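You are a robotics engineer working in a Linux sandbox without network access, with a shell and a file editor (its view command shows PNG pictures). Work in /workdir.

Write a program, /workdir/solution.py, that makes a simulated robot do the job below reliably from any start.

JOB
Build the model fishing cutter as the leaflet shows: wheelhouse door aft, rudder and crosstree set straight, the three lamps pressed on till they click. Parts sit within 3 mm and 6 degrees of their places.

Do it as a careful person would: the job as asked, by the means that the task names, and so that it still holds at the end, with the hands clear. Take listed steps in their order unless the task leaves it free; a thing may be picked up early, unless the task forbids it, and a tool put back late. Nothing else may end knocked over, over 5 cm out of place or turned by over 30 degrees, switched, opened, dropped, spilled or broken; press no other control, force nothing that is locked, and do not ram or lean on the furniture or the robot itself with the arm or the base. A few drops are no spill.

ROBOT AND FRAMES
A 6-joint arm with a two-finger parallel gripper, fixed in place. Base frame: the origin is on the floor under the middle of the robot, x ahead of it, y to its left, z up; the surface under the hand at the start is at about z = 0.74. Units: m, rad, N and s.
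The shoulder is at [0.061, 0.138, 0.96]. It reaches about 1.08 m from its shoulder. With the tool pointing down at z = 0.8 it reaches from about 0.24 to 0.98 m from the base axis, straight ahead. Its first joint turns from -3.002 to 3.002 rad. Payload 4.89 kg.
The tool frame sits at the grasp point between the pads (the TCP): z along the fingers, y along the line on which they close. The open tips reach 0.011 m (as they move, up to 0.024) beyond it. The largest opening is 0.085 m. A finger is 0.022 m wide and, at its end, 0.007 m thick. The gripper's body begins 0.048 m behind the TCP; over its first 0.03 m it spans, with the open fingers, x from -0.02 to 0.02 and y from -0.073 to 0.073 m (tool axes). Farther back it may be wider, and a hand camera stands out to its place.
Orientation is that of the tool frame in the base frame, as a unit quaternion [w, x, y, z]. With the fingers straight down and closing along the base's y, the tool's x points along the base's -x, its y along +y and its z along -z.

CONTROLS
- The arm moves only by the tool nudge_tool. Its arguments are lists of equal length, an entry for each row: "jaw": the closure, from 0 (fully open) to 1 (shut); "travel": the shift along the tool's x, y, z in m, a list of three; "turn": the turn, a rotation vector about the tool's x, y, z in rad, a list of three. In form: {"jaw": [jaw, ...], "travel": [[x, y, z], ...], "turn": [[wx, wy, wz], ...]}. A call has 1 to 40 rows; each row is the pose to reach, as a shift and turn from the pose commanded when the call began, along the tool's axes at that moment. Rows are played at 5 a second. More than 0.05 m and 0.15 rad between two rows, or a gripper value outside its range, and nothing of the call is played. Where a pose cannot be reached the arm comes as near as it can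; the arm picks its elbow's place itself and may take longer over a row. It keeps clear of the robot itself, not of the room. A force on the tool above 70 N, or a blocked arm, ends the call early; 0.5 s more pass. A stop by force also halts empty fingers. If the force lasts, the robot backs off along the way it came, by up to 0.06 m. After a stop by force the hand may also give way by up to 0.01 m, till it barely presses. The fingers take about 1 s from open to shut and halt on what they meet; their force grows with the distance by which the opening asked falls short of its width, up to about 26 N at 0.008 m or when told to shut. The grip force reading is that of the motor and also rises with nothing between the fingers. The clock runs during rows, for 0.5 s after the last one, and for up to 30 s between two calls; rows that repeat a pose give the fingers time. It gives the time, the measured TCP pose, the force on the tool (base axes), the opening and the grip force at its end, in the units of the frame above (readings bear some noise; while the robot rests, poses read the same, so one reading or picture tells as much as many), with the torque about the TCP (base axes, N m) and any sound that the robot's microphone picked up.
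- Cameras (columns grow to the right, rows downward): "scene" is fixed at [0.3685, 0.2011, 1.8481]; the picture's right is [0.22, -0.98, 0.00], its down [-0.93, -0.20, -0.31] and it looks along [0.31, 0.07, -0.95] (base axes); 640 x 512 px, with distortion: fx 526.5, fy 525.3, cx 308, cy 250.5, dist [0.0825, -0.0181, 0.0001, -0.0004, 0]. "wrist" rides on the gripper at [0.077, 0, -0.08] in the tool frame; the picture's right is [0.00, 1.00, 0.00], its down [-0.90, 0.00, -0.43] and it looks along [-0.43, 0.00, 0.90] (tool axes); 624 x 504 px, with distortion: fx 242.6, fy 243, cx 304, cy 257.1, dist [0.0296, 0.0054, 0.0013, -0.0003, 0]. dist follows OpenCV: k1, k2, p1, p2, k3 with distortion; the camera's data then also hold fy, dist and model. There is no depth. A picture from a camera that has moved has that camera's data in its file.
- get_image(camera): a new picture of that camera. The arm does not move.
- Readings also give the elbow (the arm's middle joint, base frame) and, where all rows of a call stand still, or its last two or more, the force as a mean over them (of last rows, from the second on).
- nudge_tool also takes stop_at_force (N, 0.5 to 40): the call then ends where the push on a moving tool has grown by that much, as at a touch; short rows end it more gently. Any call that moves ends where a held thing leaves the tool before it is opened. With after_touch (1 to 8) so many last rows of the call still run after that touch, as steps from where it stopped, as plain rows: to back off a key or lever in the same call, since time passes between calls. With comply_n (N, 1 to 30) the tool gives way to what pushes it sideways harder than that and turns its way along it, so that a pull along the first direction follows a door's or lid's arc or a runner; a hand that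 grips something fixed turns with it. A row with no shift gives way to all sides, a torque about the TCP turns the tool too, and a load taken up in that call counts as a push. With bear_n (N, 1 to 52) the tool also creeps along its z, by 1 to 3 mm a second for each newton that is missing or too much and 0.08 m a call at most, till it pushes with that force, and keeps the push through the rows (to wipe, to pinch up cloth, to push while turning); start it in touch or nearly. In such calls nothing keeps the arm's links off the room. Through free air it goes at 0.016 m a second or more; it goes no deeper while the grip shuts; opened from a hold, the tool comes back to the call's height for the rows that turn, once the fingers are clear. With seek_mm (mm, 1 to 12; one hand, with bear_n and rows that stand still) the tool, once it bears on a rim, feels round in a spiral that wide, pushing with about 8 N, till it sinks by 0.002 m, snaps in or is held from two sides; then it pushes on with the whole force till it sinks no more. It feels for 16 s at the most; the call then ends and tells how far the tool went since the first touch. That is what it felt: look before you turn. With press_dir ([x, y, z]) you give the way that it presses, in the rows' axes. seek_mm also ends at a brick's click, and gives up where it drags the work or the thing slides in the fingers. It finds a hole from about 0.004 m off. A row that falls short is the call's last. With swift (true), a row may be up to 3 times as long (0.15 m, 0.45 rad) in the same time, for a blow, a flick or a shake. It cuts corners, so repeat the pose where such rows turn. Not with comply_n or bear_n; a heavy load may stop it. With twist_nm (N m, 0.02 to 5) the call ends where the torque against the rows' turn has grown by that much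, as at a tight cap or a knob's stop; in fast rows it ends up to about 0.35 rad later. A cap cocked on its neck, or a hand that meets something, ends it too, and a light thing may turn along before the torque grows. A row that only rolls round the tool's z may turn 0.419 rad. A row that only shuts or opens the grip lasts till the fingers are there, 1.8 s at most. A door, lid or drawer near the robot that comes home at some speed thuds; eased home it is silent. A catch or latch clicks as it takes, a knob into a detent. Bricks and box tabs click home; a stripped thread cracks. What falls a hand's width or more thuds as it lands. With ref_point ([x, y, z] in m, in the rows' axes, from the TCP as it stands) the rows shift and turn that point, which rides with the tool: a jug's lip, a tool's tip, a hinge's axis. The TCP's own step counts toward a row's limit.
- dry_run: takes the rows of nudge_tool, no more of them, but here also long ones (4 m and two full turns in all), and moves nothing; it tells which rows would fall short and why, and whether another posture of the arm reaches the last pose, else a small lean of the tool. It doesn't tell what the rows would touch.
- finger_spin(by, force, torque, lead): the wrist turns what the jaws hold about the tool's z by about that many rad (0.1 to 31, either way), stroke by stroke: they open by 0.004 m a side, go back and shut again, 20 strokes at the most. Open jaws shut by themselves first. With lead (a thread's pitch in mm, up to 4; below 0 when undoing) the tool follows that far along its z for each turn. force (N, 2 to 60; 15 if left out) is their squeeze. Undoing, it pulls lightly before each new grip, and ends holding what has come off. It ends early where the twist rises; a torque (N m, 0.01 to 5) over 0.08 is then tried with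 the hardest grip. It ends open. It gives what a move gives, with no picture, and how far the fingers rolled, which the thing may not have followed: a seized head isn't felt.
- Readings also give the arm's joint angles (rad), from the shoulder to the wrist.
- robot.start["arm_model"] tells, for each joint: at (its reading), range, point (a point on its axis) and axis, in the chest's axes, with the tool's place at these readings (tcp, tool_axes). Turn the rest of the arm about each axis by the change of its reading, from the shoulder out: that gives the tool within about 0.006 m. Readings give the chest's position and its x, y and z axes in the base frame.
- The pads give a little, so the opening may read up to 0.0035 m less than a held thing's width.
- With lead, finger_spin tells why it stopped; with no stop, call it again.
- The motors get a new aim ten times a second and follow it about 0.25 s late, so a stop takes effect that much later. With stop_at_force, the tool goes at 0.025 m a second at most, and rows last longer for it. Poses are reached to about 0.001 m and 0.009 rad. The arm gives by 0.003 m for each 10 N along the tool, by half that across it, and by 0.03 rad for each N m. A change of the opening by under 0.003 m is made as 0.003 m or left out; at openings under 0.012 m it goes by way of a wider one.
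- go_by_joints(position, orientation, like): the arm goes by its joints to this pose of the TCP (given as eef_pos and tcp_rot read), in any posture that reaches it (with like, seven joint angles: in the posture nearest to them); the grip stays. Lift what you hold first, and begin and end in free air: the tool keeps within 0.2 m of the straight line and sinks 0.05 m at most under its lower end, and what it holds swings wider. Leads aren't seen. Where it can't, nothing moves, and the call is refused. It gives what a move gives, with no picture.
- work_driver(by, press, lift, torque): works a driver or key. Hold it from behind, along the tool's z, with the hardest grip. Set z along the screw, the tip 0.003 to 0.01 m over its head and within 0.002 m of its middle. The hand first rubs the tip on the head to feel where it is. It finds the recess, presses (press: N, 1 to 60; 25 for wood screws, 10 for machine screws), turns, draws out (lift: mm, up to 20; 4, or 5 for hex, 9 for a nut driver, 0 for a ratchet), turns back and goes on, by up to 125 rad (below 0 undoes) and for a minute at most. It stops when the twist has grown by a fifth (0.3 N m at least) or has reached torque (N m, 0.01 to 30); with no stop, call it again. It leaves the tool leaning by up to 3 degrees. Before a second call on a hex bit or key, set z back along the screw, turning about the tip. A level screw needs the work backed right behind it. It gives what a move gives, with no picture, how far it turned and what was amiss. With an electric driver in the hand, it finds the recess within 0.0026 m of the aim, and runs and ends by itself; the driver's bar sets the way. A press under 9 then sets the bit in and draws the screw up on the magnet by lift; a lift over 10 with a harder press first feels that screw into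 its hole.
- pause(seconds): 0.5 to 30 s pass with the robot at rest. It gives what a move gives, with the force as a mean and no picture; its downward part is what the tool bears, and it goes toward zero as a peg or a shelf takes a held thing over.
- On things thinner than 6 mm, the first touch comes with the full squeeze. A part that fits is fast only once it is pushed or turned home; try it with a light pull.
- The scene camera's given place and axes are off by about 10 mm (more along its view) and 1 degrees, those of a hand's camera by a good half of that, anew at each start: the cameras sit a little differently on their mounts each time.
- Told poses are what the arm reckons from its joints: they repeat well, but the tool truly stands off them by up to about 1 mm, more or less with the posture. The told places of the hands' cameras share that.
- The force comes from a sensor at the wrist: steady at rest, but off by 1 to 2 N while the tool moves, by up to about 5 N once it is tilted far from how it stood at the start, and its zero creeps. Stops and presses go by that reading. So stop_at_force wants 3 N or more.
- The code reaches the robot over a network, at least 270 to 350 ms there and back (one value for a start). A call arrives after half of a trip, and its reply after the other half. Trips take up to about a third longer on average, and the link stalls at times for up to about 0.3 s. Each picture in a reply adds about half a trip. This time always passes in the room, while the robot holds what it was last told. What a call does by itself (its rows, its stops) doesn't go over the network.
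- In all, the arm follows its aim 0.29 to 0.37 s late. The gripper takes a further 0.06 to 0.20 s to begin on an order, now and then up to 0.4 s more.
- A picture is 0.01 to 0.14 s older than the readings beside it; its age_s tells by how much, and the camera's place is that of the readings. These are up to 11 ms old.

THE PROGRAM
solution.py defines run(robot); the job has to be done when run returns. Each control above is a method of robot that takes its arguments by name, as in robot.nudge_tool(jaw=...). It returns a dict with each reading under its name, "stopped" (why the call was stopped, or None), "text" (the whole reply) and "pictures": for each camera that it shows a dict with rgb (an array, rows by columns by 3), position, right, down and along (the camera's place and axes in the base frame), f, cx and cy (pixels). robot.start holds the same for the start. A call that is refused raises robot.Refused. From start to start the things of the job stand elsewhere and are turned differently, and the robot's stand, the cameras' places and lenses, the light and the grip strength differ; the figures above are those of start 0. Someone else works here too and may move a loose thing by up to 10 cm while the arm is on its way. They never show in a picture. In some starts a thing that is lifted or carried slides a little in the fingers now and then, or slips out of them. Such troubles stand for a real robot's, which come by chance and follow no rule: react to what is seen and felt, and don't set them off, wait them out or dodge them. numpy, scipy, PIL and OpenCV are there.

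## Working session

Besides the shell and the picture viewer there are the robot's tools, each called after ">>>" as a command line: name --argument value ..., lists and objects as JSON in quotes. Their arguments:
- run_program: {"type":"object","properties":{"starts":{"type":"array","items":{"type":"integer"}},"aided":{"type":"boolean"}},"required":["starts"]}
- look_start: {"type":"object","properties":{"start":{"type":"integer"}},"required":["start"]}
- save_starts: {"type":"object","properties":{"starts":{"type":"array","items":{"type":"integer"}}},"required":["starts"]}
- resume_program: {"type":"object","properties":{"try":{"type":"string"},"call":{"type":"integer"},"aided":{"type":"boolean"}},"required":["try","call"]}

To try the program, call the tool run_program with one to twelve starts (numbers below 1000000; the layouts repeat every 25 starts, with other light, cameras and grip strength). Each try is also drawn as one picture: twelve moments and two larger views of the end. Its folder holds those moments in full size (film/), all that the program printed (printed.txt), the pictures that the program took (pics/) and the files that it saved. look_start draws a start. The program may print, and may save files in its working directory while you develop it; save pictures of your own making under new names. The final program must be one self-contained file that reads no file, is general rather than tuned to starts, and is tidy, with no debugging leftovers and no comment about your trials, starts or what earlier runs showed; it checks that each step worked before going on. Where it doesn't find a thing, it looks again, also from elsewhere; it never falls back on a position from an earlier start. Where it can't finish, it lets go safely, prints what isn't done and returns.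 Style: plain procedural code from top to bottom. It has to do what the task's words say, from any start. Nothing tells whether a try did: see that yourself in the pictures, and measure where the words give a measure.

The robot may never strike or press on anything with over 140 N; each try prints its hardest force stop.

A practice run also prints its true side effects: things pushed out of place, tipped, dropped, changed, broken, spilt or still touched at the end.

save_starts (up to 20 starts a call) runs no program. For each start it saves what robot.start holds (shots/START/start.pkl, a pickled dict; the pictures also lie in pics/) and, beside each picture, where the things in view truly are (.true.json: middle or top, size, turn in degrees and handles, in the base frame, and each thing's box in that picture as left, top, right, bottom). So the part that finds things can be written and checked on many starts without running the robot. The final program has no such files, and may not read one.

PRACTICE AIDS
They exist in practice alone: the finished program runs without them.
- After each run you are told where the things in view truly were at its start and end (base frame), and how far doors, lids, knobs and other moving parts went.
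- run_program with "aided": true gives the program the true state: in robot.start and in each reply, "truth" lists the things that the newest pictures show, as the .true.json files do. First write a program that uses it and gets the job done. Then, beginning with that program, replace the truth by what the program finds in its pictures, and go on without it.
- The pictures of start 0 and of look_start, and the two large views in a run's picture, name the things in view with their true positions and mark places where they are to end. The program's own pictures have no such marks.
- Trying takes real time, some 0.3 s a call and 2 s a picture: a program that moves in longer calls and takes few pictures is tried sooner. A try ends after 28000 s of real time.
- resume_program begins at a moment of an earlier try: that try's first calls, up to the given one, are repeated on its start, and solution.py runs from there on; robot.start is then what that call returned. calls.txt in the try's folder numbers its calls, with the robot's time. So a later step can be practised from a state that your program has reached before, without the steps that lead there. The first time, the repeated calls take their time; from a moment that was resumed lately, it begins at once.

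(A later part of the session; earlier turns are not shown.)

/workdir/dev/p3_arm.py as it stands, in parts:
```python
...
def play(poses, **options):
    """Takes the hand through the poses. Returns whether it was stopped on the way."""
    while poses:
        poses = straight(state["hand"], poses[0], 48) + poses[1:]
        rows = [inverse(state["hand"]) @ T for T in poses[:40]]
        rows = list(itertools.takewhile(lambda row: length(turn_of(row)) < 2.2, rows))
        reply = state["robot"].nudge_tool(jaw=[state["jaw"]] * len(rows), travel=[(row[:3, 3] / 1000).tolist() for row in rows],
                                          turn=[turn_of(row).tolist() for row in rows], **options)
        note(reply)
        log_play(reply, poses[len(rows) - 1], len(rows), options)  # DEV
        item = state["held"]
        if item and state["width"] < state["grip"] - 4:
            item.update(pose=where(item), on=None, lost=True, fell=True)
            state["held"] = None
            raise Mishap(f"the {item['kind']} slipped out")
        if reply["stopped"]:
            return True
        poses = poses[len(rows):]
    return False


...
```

View /workdir/v/a.png

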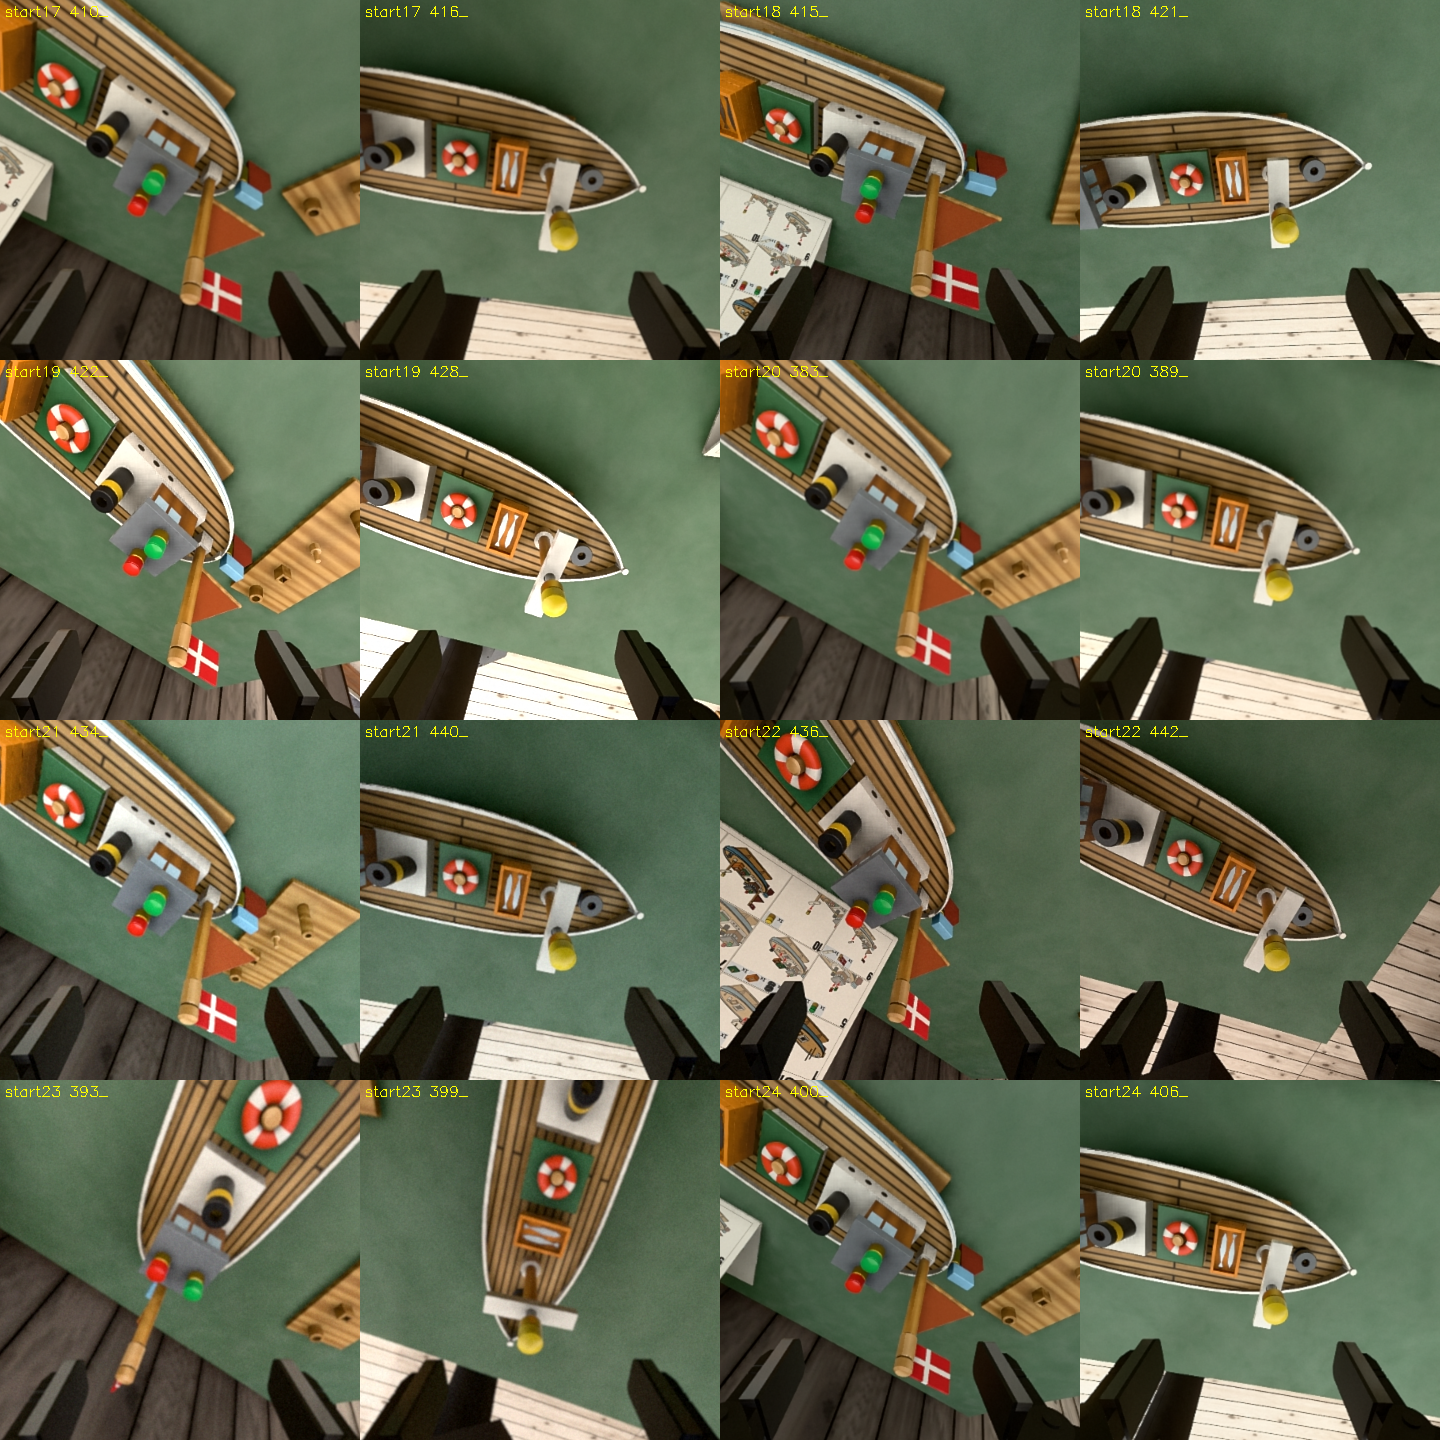

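```bash
cd /workdir/dev; ls /workdir/v /workdir/pics | head -40; cat p5_find.py p6_survey.py
```

```text
/workdir/pics:

/workdir/v:
a.png
b.png
h12.png
h13.png
leaf.png
m0.png
m1.png

# ---------------------------------------------------------------- finding things by their colours

FLAT, LOOSE = np.array([1, 1, 0, 0, 0, 1]), np.ones(6)
SEEN, FOUND = 0.42, 0.55


def outline_table(views):
    spots = [np.zeros((0, 2))]
    for view in views:
        rgb = cv2.blur(view["rgb"], (3, 3))
        green = (rgb[..., 1] > 1.12 * rgb[..., 0]) & (rgb[..., 1] > 1.1 * rgb[..., 2]) & (rgb[..., 1] > 50)
        _, label, stats, _ = cv2.connectedComponentsWithStats(cv2.erode(green.astype(np.uint8), np.ones((3, 3))))
        uv = np.argwhere((label > 0) & (stats[label, 4] > 2500))[::5, ::-1]
        if len(uv):
            spots.append(at_height(view, uv, state["table"])[:, :2])
    if len(spots) == 1:
        raise GiveUp("the table does not show")
    state["corners"] = cv2.boxPoints(cv2.minAreaRect(np.float32(np.vstack(spots)))).astype(float)
    state["sides"] = ConvexHull(state["corners"]).equations


def inside_table(spots):
    return -(np.asarray(spots)[..., :2] @ state["sides"][:, :2].T + state["sides"][:, 2]).max(-1)


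def table_grid(spacing):
    spans = (np.arange(low, high, spacing) for low, high in zip(state["corners"].min(0), state["corners"].max(0)))
    spots = np.stack(np.meshgrid(*spans), -1).reshape(-1, 2)
    return spots[inside_table(spots) > 0]


def tones(rgb):
    """Brightness and two colour differences: shade changes mainly the first."""
    return np.asarray(rgb, np.float32) @ np.float32([[1 / 3, 1, 0], [1 / 3, -1, -1], [1 / 3, 0, 1]])


def misfit(seen, wanted):
    bright, red, blue = np.moveaxis(seen - wanted, -1, 0)
    bright = bright - np.clip(bright, -50 - 0.4 * wanted[..., 0], 50)
    tolerance = 13 + 0.22 * np.hypot(wanted[..., 1], wanted[..., 2])
    return 1 - np.exp(-(bright / 30) ** 2 - (red ** 2 + blue ** 2) / tolerance ** 2)


def paint(item):
    """Random points on the open surface of the item and of what it carries: place, normal and tone."""
    rows = []
    for part in [item] + riders(item):
        body, T = part["shape"], inverse(where(item)) @ where(part)
        triangles = np.vstack([s["triangles"] for s in body["solids"]])
        owner = np.concatenate([np.full(len(s["triangles"]), k) for k, s in enumerate(body["solids"])])
        normals = np.cross(triangles[:, 1] - triangles[:, 0], triangles[:, 2] - triangles[:, 0])
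        area = length(normals) * np.isfinite(body["colours"][owner, 0])
        pick = CHANCE.choice(len(area), int(area.sum() * 150 / item["shape"]["radius"] ** 2), p=area / area.sum())
        points = np.sum(CHANCE.dirichlet((1, 1, 1), len(pick))[:, :, None] * triangles[pick], 1)
        inside = np.array([s["corners"].mean(0) for s in body["solids"]])[owner[pick]]
        normals = unit(normals[pick]) * np.sign(np.sum(normals[pick] * (points - inside), 1))[:, None]
        free = (body["planes"] @ np.c_[points + 0.02 * normals, np.ones(len(pick))].T).max(1).min(0) > 0
        rows.append(np.c_[carry(T, points), normals @ T[:3, :3].T, tones(body["colours"][owner[pick]])][free])
    return CHANCE.permutation(np.vstack(rows))[:400]


def explain(view):
    """Notes for each pixel how far off the known things lie, and how little it looks like them."""
    h, w = view["rgb"].shape[:2]
    grid = np.stack(np.meshgrid(np.arange(1, w + 1, 3), np.arange(1, h + 1, 3)), -1)
    directions = rays(view, grid)
    depth, colour, owner = cast(view, directions, known() + view["fingers"])
    beyond = (owner < 0) & (inside_table(eye(view) + directions * depth[:, None]) < 5)
    layers = np.float32(np.c_[tones(colour), depth, beyond]).reshape(grid.shape[:2] + (5,)).repeat(3, 0).repeat(3, 1)[:h, :w]
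    view["tones"], view["depth"] = tones(view["rgb"]), layers[..., 3]
    near = [np.roll(layers[..., :3], by, (0, 1)) for by in ((0, 0), (2, 2), (-2, 2), (2, -2), (-2, -2))]
    view["surprise"] = np.where(layers[..., 4], 0.6, np.min([misfit(view["tones"], tone) for tone in near], 0))


def probe(view, points):
    """Whether the view shows each point, and the surprise and the tone there."""
    uv = pixels(view, points)
    shown = in_picture(view, uv)
    u, v = np.moveaxis(np.where(shown[..., None], uv + 0.5, 0).astype(int), -1, 0)
    surprise = view["surprise"][v, u]
    shown &= (view["depth"][v, u] > length(points - eye(view)) - 3) & np.isfinite(surprise)
    return shown, np.where(shown, surprise, 0), view["tones"][v, u]


def likeness(views, samples, poses):
    """For each pose: how much better the part there explains the views than the known things do."""
    points = samples[:, :3] @ poses[:, :3, :3].transpose(0, 2, 1) + poses[:, None, :3, 3]
    normals = samples[:, 3:6] @ poses[:, :3, :3].transpose(0, 2, 1)
    gain = np.zeros(len(poses))
    for view in views:
        some = np.flatnonzero(in_picture(view, pixels(view, points[:, :12])).any(1))
        shown, surprise, tone = probe(view, points[some])
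        sight = eye(view) - points[some]
        weight = shown * np.maximum(np.sum(normals[some] * unit(sight), -1), 0) * 300 / length(sight)
        gain[some] += np.mean(weight * (surprise - misfit(tone, samples[:, 6:])), 1)
    return gain


def climb(views, samples, T, spread):
    """A random search for the likeliest pose near T. Returns its likeness and the pose."""
    about = samples[:, :3].mean(0)
    for scale in (1, 1, 0.7, 0.5, 0.3, 0.2):
        poses = np.array([T] + [displaced(T, about, step) for step in CHANCE.normal(size=(60, 6)) * spread * scale])
        score = likeness(views, samples, poses)
        T = poses[score.argmax()]
    return score.max(), T


@functools.lru_cache(None)
def rests(kind):
    """The ways in which a part can lie on a flat top, with its middle over the origin, the steadiest first."""
    body, downs = SHAPES[kind], []
    planes, middle = ConvexHull(body["corners"]).equations, skin(body).mean(0)
    heights = -(planes[:, :3] @ middle + planes[:, 3])
    for i in np.argsort(heights):
        steady = np.max(planes[:, :3] @ (middle + planes[i, :3] * heights[i]) + planes[:, 3]) < 1e-3 and heights[i] < 52
        if steady and all(down @ S[:3, :3] @ planes[i, :3] < 0.8 for down in downs for S in ALIKE[kind]):
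            downs.append(planes[i, :3])
    lying = [pose(turn=Rotation.align_vectors([-UP], [down])[0].as_rotvec()) for down in downs]
    return [shifted(T, -np.r_[carry(T, body["middle"])[:2], carry(T, body["corners"])[:, 2].min()]) for T in lying]


def likeliest(found, count):
    found = sorted((guess for guess in found if guess[0] > 0.02), key=lambda guess: -guess[0])
    return [guess for guess in found[:count] if guess[0] > 0.4 * found[0][0]]


def guesses(views, item, ways):
    """The likeliest poses of the item, resting on the table in one of these ways: likeness, pose and its freedom."""
    body, samples, found = item["shape"], paint(item), []
    spacing = np.clip(body["radius"] / 5, 5, 30)
    spots = table_grid(spacing)
    for rest in ways:
        upper = samples[samples[:, 3:6] @ rest[2, :3] > -0.3]
        middle = carry(rest, upper[upper[:, 3:6] @ rest[2, :3] > 0.3, :3]).mean(0)
        points = np.c_[spots, np.full(len(spots), state["table"] + middle[2])]
        shown, surprise = np.sum([probe(view, points)[:2] for view in views], 0)
        seeds = points[np.argsort(-surprise / (shown + 0.5))[:min(500, np.sum(surprise > 0.3 * shown + 0.1))]]
        turned = [pose(turn=(0, 0, a)) @ shifted(rest, -middle) for a in np.arange(16) * np.pi / 8]
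        poses = np.tile(turned, (len(seeds), 1, 1))
        poses[:, :3, 3] += np.repeat(seeds, len(turned), 0)
        score, middles = likeness(views, upper[:40], poses), poses[:, :3, :3] @ body["middle"] + poses[:, :3, 3]
        for _ in range(4):
            if score.max(initial=0) > 0:
                best = score.argmax()
                found.append(climb(views, samples, poses[best], FLAT * np.r_[[0.6 * spacing] * 3, [0.25] * 3]) + (FLAT,))
                score[length(middles - middles[best]) < body["radius"]] = 0
    return likeliest(found, 6)


def loose_guesses(views, item):
    """The same for a part that lies on or leans against other things, near where it was last."""
    samples, spots = paint(item), table_grid(5)
    spots = spots[np.argsort(length(spots - item["pose"][:2, 3]))[:5000]]
    points = np.vstack([np.c_[spots, np.full(len(spots), state["table"] + z)] for z in range(5, 190, 5)])
    shown = gain = 0
    for view in views:
        unlike = np.min([misfit(view["tones"], tone) for tone in np.unique(samples[:, 6:], axis=0)], 0)
        here, alike, _ = probe(dict(view, surprise=view["surprise"] - unlike), points)
        shown, gain = shown + here, gain + alike
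    seeds, count = points[np.argsort(-gain / (shown + 1.5))[:400]], 16000
    poses = np.tile(np.eye(4), (count, 1, 1))
    poses[:, :3, :3] = Rotation.from_quat(CHANCE.normal(size=(count, 4))).as_matrix()
    poses[:, :3, 3] = CHANCE.choice(seeds, count) - np.einsum("nij,nj->ni", poses[:, :3, :3], CHANCE.choice(samples[:, :3], count))
    starts = list(poses[np.argsort(-likeness(views, samples[:40], poses))[:40]]) + [item["pose"]] + places_for(item)
    spread = np.r_[[item["shape"]["radius"] / 7] * 3, [0.3] * 3]
    found = likeliest([climb(views, samples[:100], T, spread) for T in starts], 16)
    found += [(0, T) for T in places_for(item)]
    return likeliest([climb(views, samples, T, spread / 2) + (LOOSE,) for _, T in found], 6)


def match(views, item, found):
    """Fits the item's edges at each guess, turned every way. Keeps the best pose and returns the share of edges found."""
    body, samples, best = item["shape"], paint(item), (0, 0, item["pose"], None, None)
    slack = max(body["radius"] / 12, 3)
    reaches = (20, 14, 10, 7) * bool(slack > 8) + (5, 3, 2, 1.5)
    for (_, T, free), k in itertools.product(found, range(4)):
        spread = free * np.r_[[slack] * 3, [0.15] * 3]
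        turn = UP * k * np.pi / 2 if free is FLAT else T[:3, k] * np.pi * (k < 3)
        score, item["pose"] = climb(views, samples, displaced(T, body["middle"], np.r_[0, 0, 0, turn]), spread)
        showing = best_views(views, item, 4)
        if score > 0.45 * found[0][0] and showing:
            share = np.mean(fit(showing, [item] + riders(item), [(item, 1.5 * spread)], reaches))
            log("      ", item["kind"], round(score, 2), round(share, 2), six(item["pose"]))  # DEV
            rank = share + 0.3 * score / found[0][0] + 0.1 * (free is FLAT and share > FOUND)
            if over_table(item["pose"], body) > -4:
                best = max(best, (rank, share, item["pose"], showing, spread), key=lambda b: b[0])
    _, share, item["pose"], showing, spread = best
    for _ in range(3):
        if slack > 8 and 0 < share < FOUND + 0.1:
            share = refit(showing, item, 0.7 * spread, 5, reaches)
    return share


def locate(views, item, enough):
    """Looks for a lost thing in the views: first the way it usually lies, then every way, on other things too."""
    kind, last = item["kind"], item["pose"]
    for view in views:
        explain(view)
    share = 0
    if not item["fell"] and kind not in RACKED:
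        share = match(views, item, guesses(views, item, rests(kind)[:1] if "lamp" in kind else [np.eye(4)]))
    if share < FOUND and kind in GRIPS:
        item["pose"] = last
        share = match(views, item, likeliest(guesses(views, item, rests(kind)) + loose_guesses(views, item), 12))
    item["lost"] = share < enough
    if item["lost"]:
        item.update(pose=last, hint=item["pose"])
    log(" locate", kind, round(share, 2), six(item["pose"]))  # DEV


def calibrate(views, guess):
    """Finds the hull's pose and the camera's true seat on the hand from views at several rolls of the hand."""
    hull, camera = thing("plain hull", guess), state["camera"]
    samples = paint(hull)
    for view in views:
        explain(view)
    for along, turn in itertools.product((0, 20, -20), turns(2)):
        camera["pose"] = CAMERA_MOUNT @ pose((0, 0, along))
        seen = [climb([view], samples, guess @ turn, FLAT * (20, 20, 0, 0, 0, 0.1))[1] for view in views]
        slopes = np.vstack([np.c_[np.eye(2), -view["hand"][:2, :2]] for view in views])
        x, y, dx, dy = np.linalg.lstsq(slopes, np.concatenate([T[:2, 3] for T in seen]), rcond=None)[0]
        hull["pose"] = pose((x, y, state["table"]), (0, 0, np.angle(sum(np.exp(1j * heading(T)) for T in seen))))
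        camera["pose"] = shifted(camera["pose"], (dx, dy, 0))
        share = fit(views, [hull], [(camera, MOUNT_PLAY), (hull, (15, 15, 1, 0, 0, 0.1))], (24, 20, 16, 12, 10, 8, 6, 4, 3, 2))[0]
        log("  calibrate", round(share, 2), np.round([dx, dy]))  # DEV
        if share > FOUND:
            return hull["pose"]
    camera["pose"] = CAMERA_MOUNT
    return None

# ---------------------------------------------------------------- looking over the table


def polar(bearing, radius, z):
    return state["shoulder"] * (1, 1, 0) + (radius * np.cos(bearing), radius * np.sin(bearing), z)


def free_width():
    return None if state["held"] else FULL_WIDTH


def look_over(turn):
    """Views of the whole table. Each further turn takes them from other places."""
    bearings = [b for b in np.radians(np.arange(-150, 150, 2)) if inside_table(polar(b, 700, 0)) > 0] or [-1, 1]
    near, far = ((570, 0), (830, 1.5)) if turn % 2 == 0 else ((620, -2.6), (850, -1.5))
    views = []
    for (radius, roll), shares in ((near, (0.83, 0.5, 0.17)), (far, (0.15, 0.38, 0.62, 0.85))):
        for share in shares:
            point = polar(np.interp(share, (0, 1), (bearings[0], bearings[-1])) + 0.04 * turn, radius, state["table"] + 295)
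            go(drawn_in(hand_at(point + UP * 110 * bool(state["held"]), -UP, roll)), free_width())
            views.append(look())
    return views


def facing(target, pointing, roll, distance):
    """A hand pose from which the camera has the target in the open part of its picture."""
    T = hand_at(target, pointing, roll)
    for _ in range(3):
        T = hand_at(target - T[:3, :3] @ carry(CAMERA_MOUNT, (0, -0.15 * distance, distance)), pointing, roll)
    return drawn_in(T)


def look_round(target, distance=260):
    """Views of one place from four sides."""
    held, points, views = state["held"], obstacles(), []
    body = hand_with(free_width() or state["width"], held, held and held["pose"])
    out = unit((target - state["shoulder"]) * (1, 1, 0))
    left = np.cross(UP, out)
    for roll, tilt in ((2.5, 0 * out), (0.8, 0.45 * left), (-0.8, 0.45 * out), (-2.5, -0.45 * left)):
        for farther in range(0, 200, 30):
            T = facing(target, tilt - UP, roll, distance + farther)
            if reachable(T) and clearance(T, body, points) > 25 and over_table(T, body) > 70:
                go(T, free_width())
                views.append(look())
                break
    return views


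def take_stock(views, enough):
    """Checks the things on the table against the views, and looks in them for those that are lost."""
    for item in known():
        showing = best_views(views, item, 3) if item["on"] is None and item["kind"] != "leaflet" else []
        if showing:
            last = item["pose"]
            shares = fit(showing, [item] + riders(item), [(item, FLAT * (2, 2, 0, 0, 0, 0.05))])
            share = max(shares[0], np.mean(shares))
            log(" stock", item["kind"], len(showing), round(share, 2))  # DEV
            if share < SEEN:
                item.update(pose=last, lost=True)
    for item in sorted(state["kit"].values(), key=lambda item: (item["kind"] != "hull", -item["shape"]["radius"])):
        if item["lost"] and (item["kind"] == "hull" or not state["kit"]["hull"]["lost"]):
            locate(views, item, enough)


def search(wanted, views=()):
    """Looks till the wanted things are found: by turns round the place where one was last or seems to be, and all over the table."""
    views = list(views)
    for turn in range(5):
        missing = [base_of(item) for item in wanted if is_lost(item)]
        if not missing:
            return
        if turn % 2:
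            views = views[-11:] + look_over(turn // 2 + (len(views) > 4))
        elif turn or not views:
            x, y, _ = carry(missing[0]["hint" if turn else "pose"], missing[0]["shape"]["middle"])
            views = views[-11:] + look_round(np.array([x, y, state["table"] + 40]), 300 - 20 * turn)
        take_stock(views, FOUND - 0.03 * turn)
    missing = [item["kind"] for item in wanted if is_lost(item)]
    if missing:
        raise GiveUp("not found: " + ", ".join(missing))


def survey():
    """Finds the hull, trues the camera on it, and then finds everything else."""
    hull, leaflet, rack = (state["kit"][name] for name in ("hull", "leaflet", "rack"))
    scene = make_view(state["robot"].start["pictures"]["scene"])
    balance([scene])
    outline_table([scene])
    for turn in range(3):
        views = look_over(turn)
        state["gain"] *= balance(views)
        outline_table(views)
        for item in (hull, leaflet, rack):
            for view in views:
                explain(view)
            found = guesses(views, item, [np.eye(4)])
            item.update(pose=found[0][1] if found else item["pose"], lost=not found)
        around = [] if hull["lost"] else look_round(carry(hull["pose"], (0, 0, 82)))
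        hull["lost"] = leaflet["lost"] = rack["lost"] = True
        place = calibrate(around, hull["pose"]) if len(around) > 2 else None
        if place is not None:
            views += around
            hull.update(pose=place, lost=False)
            fit(views, [hull], [(state["camera"], MOUNT_PLAY), (hull, (5, 5, 1, 0, 0, 0.05))], (3, 2, 1.5, 1.5))
            state["table"] = hull["pose"][2, 3]
            log(" hull", six(hull["pose"]), "camera", six(inverse(CAMERA_MOUNT) @ state["camera"]["pose"]), state["gain"])  # DEV
            outline_table(views)
            return search(list(state["kit"].values()), views)
    raise GiveUp("not found: hull")
```

View /workdir/v/leaf.png

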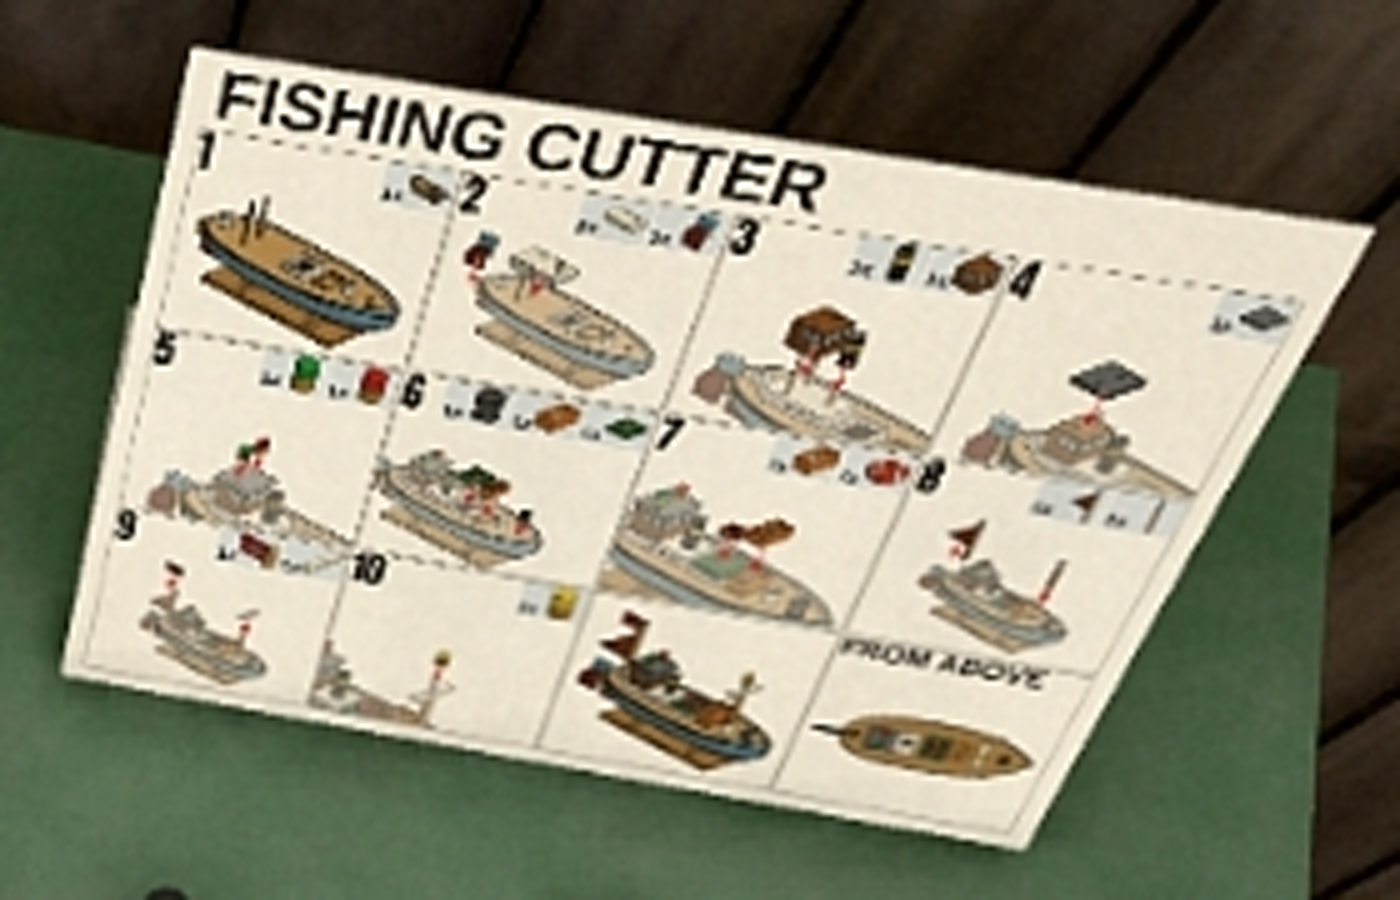

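```bash
cd /workdir/runs; for f in 0[12]*/log.txt; do if grep -q "slipped out" $f; then r=${f%/log.txt}; grep -n "slipped out" $f | while IFS=: read n rest; do k=$(echo "$rest" | sed 's/.*mishap: the //; s/ slipped out//'); echo "$r $k | $(tail -n +$n $f | grep -m1 "locate" | cut -c11-110) | $(head -1 $r/printed.txt | cut -c1-40)"; done; fi; done; ls -d 0[12]*/log.txt | wc -l
```

```text
010_start0 wheelhouse |  locate wheelhouse 0.78 [661.69 -82.58 765.27 -63.82  77.17 -77.17] | Not done (the yellow lamp would not go i
010_start11 casing |  locate casing 0.94 [ 711.51 -474.44  739.24    0.      0.     33.73] | The cutter is built.
010_start3 yellow lamp |  locate yellow lamp 0.67 [ 415.04 -713.63  831.6    32.82 -108.47 -102.55] | Not done (the yellow lamp would not go i
012_start0 rudder |  locate rudder 0.72 [ 633.11  782.31  771.97 -112.95  -62.69  -74.35] | Not done (the yellow lamp would not go i
012_start3 casing |  locate casing 0.91 [ 269.89 -815.1   741.04   -0.     -0.   -167.19] | Not done (not found: main mast, yellow l
012_start8 hatch |  locate hatch 0.62 [ 139.05 -725.51  740.54    0.      0.     66.43] | Not done (the yellow lamp would not go i
019_start50 casing |  locate casing 0.82 [ 741.98  346.09  856.83 -159.73   11.78  -11.66] | Not done (a part would not go in its pla
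019_start51 casing |  locate casing 0.44 [ 621.48 -525.74  934.74   -0.      0.14 -132.61] | Not done (not found: casing): casing, ru
019_start53 wheelhouse |  locate wheelhouse 0.8 [ 298.45 -571.84  739.89   -0.     -0.   -159.97] | Not done (not found: flag): flag, crosst
019_start53 box |  locate box 0.96 [ 378.89 -849.39  739.89    0.      0.     97.81] | Not done (not found: flag): flag, crosst
019_start53 lifebuoy |  locate lifebuoy 0.58 [ 436.51 -584.32  833.43  -53.61    6.73  100.9 ] | Not done (not found: flag): flag, crosst
019_start53 flag |  locate flag 0.32 [ 603.34 -473.42  969.99   -0.88   -0.44 -136.2 ] | Not done (not found: flag): flag, crosst
019_start55 wheelhouse |  locate wheelhouse 0.88 [ 431.24 -512.21  764.26   11.8   -89.44   11.8 ] | solution.py:1195: RuntimeWarning: invali
019_start55 funnel |  locate funnel 0.78 [ 453.46 -534.52  740.06   -0.     -0.   -171.65] | solution.py:1195: RuntimeWarning: invali
019_start55 hatch |  locate hatch 0.91 [ 513.9  -768.05  740.06   -0.     -0.   -171.74] | solution.py:1195: RuntimeWarning: invali
019_start55 box |  locate box 0.8 [ 393.49 -478.79  763.06  -83.54  159.44    0.  ] | solution.py:1195: RuntimeWarning: invali
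019_start55 capstan |  locate capstan 0.77 [ 190.23 -742.76  739.86    0.      0.     39.35] | solution.py:1195: RuntimeWarning: invali
019_start55 box |  locate box 0.43 [ 363.79 -714.94  880.34   -0.14    0.43 -131.84] | solution.py:1195: RuntimeWarning: invali
019_start58 casing |  locate casing 0.9 [ 644.57 -176.8   740.08    0.      0.    126.4 ] | Not done (row 1 steps farther than a row
019_start58 rudder |  locate rudder 0.79 [ 404.14 -517.44  745.87   86.96    4.69    4.94] | Not done (row 1 steps farther than a row
019_start58 rudder |  locate hull 0 [ 458.15 -636.97  740.47    0.      0.     42.73] | Not done (row 1 steps farther than a row
019_start58 green lamp |  locate green lamp 0.72 [ 318.58 -747.87  832.     11.62   31.91   70.7 ] | Not done (row 1 steps farther than a row
019_start60 funnel |  locate funnel 0.9 [ 380.35 -643.83  750.04   49.38 -107.73 -116.84] | Not done (not found: main mast): main ma
019_start60 hatch |  locate hatch 0.7 [ 342.33 -680.62  828.64   -0.56    2.17 -111.18] | Not done (not found: main mast): main ma
019_start60 main mast |  locate main mast 0 [ 483.33 -717.31  907.9     0.12   -0.28 -172.09] | Not done (not found: main mast): main ma
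021_start52 red lamp |  locate red lamp 0.67 [ 450.69 -557.13  830.12   43.88  117.41 -121.6 ] | Not done (not found: flag): flag, crosst
021_start52 red lamp |  locate red lamp 0.57 [ 450.   -557.51  830.74   47.75  -92.44   71.75] | Not done (not found: flag): flag, crosst
021_start52 lifebuoy |  locate lifebuoy 0.93 [ 516.86 -548.13  740.29    0.      0.    159.12] | Not done (not found: flag): flag, crosst
021_start52 mizzen mast |  locate mizzen mast 0.89 [ 455.14 -259.7   746.08    0.8  -124.58  124.44] | Not done (not found: flag): flag, crosst
021_start52 flag |  locate flag 0.39 [ 405.67 -560.29  973.98    0.36   -0.48  -56.05] | Not done (not found: flag): flag, crosst
021_start54 casing |  locate casing 0.99 [ 572.56 -722.71  740.04    0.      0.    150.47] | Not done (not found: mizzen mast): mizze
021_start54 wheelhouse |  locate wheelhouse 0.84 [ 558.62 -788.64  740.04    0.      0.     -0.24] | Not done (not found: mizzen mast): mizze
021_start54 funnel |  locate funnel 0.77 [ 521.92 -539.39  849.02  111.86  -13.02   26.72] | Not done (not found: mizzen mast): mizze
021_start54 box |  locate box 0.79 [ 585.87 -303.23  763.04    2.65  179.98   -0.  ] | Not done (not found: mizzen mast): mizze
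021_start54 mizzen mast |  locate mizzen mast 0.85 [ 176.95 -670.67  745.83  -16.58 -115.99  114.91] | Not done (not found: mizzen mast): mizze
021_start54 mizzen mast |  locate mizzen mast 0 [ 419.84 -350.54  870.73  -83.2   -39.56   35.06] | Not done (not found: mizzen mast): mizze
021_start56 hatch |  locate hatch 0.71 [ 318.26 -714.    829.39    0.47   -1.09 -103.88] | The cutter is built.
021_start56 capstan |  locate capstan 0.69 [ 310.34 -796.86  833.6   -74.95   53.8    30.36] | The cutter is built.
021_start56 box |  locate box 0.62 [ 348.06 -777.43  852.63 -111.51  -48.38   32.94] | The cutter is built.
021_start56 lifebuoy |  locate lifebuoy 0.83 [ 165.57 -670.21  756.71   86.97   23.26    1.14] | The cutter is built.
021_start56 crosstree |  locate crosstree 0.83 [ 282.01 -765.49  828.04  -69.79   13.21  143.88] | The cutter is built.
021_start57 wheelhouse |  locate wheelhouse 0.71 [ 340.75 -899.68  764.36  125.89   -3.    125.89] | Not done (not found: red lamp): red lamp
021_start57 roof |  locate roof 0.83 [ 442.87 -630.44  847.28  -38.69  168.14    5.62] | Not done (not found: red lamp): red lamp
021_start57 red lamp |  locate red lamp 0 [ 416.96 -572.85  932.06   -0.26   -0.02  -37.3 ] | Not done (not found: red lamp): red lamp
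023_start27 rudder |  locate rudder 0.86 [ 658.42 -429.49  809.64   -3.89   -0.01 -147.18] | Not done (not as it should be): casing, 
023_start27 mizzen mast |  locate mizzen mast 0.69 [ 670.84 -465.74  757.62   55.59   91.87   96.92] | Not done (not as it should be): casing, 
023_start27 main mast |  locate main mast 0.93 [ 669.11 -568.83  744.7    72.87  -76.25  -92.52] | Not done (not as it should be): casing, 
023_start27 flag |  locate flag 0.89 [ 806.38 -380.05  746.23  -41.23  108.11 -112.67] | Not done (not as it should be): casing, 
023_start33 rudder |  locate rudder 0.84 [ 451.1  -427.98  746.37   26.4   108.9   114.66] | Not done (not as it should be): casing, 
023_start33 mizzen mast |  locate hull 0.74 [ 456.95 -639.    740.58    0.      0.     42.69] | Not done (not as it should be): casing, 
023_start33 main mast |  locate main mast 0.85 [ 671.12 -516.99  740.23   -0.35    0.23  121.6 ] | Not done (not as it should be): casing, 
023_start33 flag |  locate hull 0.72 [ 457.39 -639.14  740.58    0.      0.     42.68] | Not done (not as it should be): casing, 
023_start56 rudder |  locate rudder 0.8 [ 641.63 -450.82  759.39  -86.03   12.44  -15.16] | Not done (not as it should be): casing, 
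023_start56 mizzen mast |  locate mizzen mast 0.88 [ 612.53 -384.03  746.27   64.63   78.36   81.78] | Not done (not as it should be): casing, 
023_start56 main mast |  locate main mast 0 [ 541.68 -649.26  859.61   -0.44   -0.15 -138.34] | Not done (not as it should be): casing, 
023_start56 flag |  locate flag 0.74 [ 559.05 -459.99  759.84  100.4    -1.47  -79.39] | Not done (not as it should be): casing, 
023_start61 rudder |  locate rudder 0.85 [ 608.46  -47.27  772.58  -60.39 -100.46  -39.75] | Not done (not as it should be): casing, 
023_start61 mizzen mast |  locate mizzen mast 0.85 [711.71 312.05 746.59 -83.43 -38.15  33.54] | Not done (not as it should be): casing, 
023_start61 main mast |  locate main mast 0.94 [608.87 150.58 746.2   90.85  -0.1  -23.61] | Not done (not as it should be): casing, 
023_start61 flag |  locate hull 0.71 [ 714.92 -133.36  740.8     0.      0.    -89.82] | Not done (not as it should be): casing, 
023_start61 flag |  locate flag 0.87 [750.71 429.71 747.73 -85.02 -31.26  19.53] | Not done (not as it should be): casing, 
023_start61 flag |  locate hull 0.6 [ 714.95 -131.3   740.8     0.      0.    -89.98] | Not done (not as it should be): casing, 
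024_start50 flag |  locate flag 0.95 [624.94 436.51 758.97 -82.01  77.73 -94.35] | Not done (not as it should be): rudder, 
024_start50 flag |  locate flag 0.63 [623.87 433.68 741.55   7.61  -2.2  117.55] | Not done (not as it should be): rudder, 
024_start52 flag |  locate flag 0.91 [ 593.01 -499.72  747.24   90.16   -1.58   10.57] | Not done (not as it should be): rudder, 
024_start55 flag |  locate flag 0.89 [ 542.23 -513.45  747.07  -15.22 -125.54 -126.45] | Not done (not as it should be): rudder, 
024_start55 flag |  locate flag 0.94 [ 541.4  -528.36  747.07   33.2   114.84  118.26] | Not done (not as it should be): rudder, 
024_start60 flag |  locate flag 0.93 [ 633.37 -569.32  747.48   83.12   46.65   57.42] | Not done (not as it should be): rudder, 
029_start21 box |  locate box 0.93 [ 381.07 -589.21  740.03    0.      0.     97.26] | The cutter is built.
53
```

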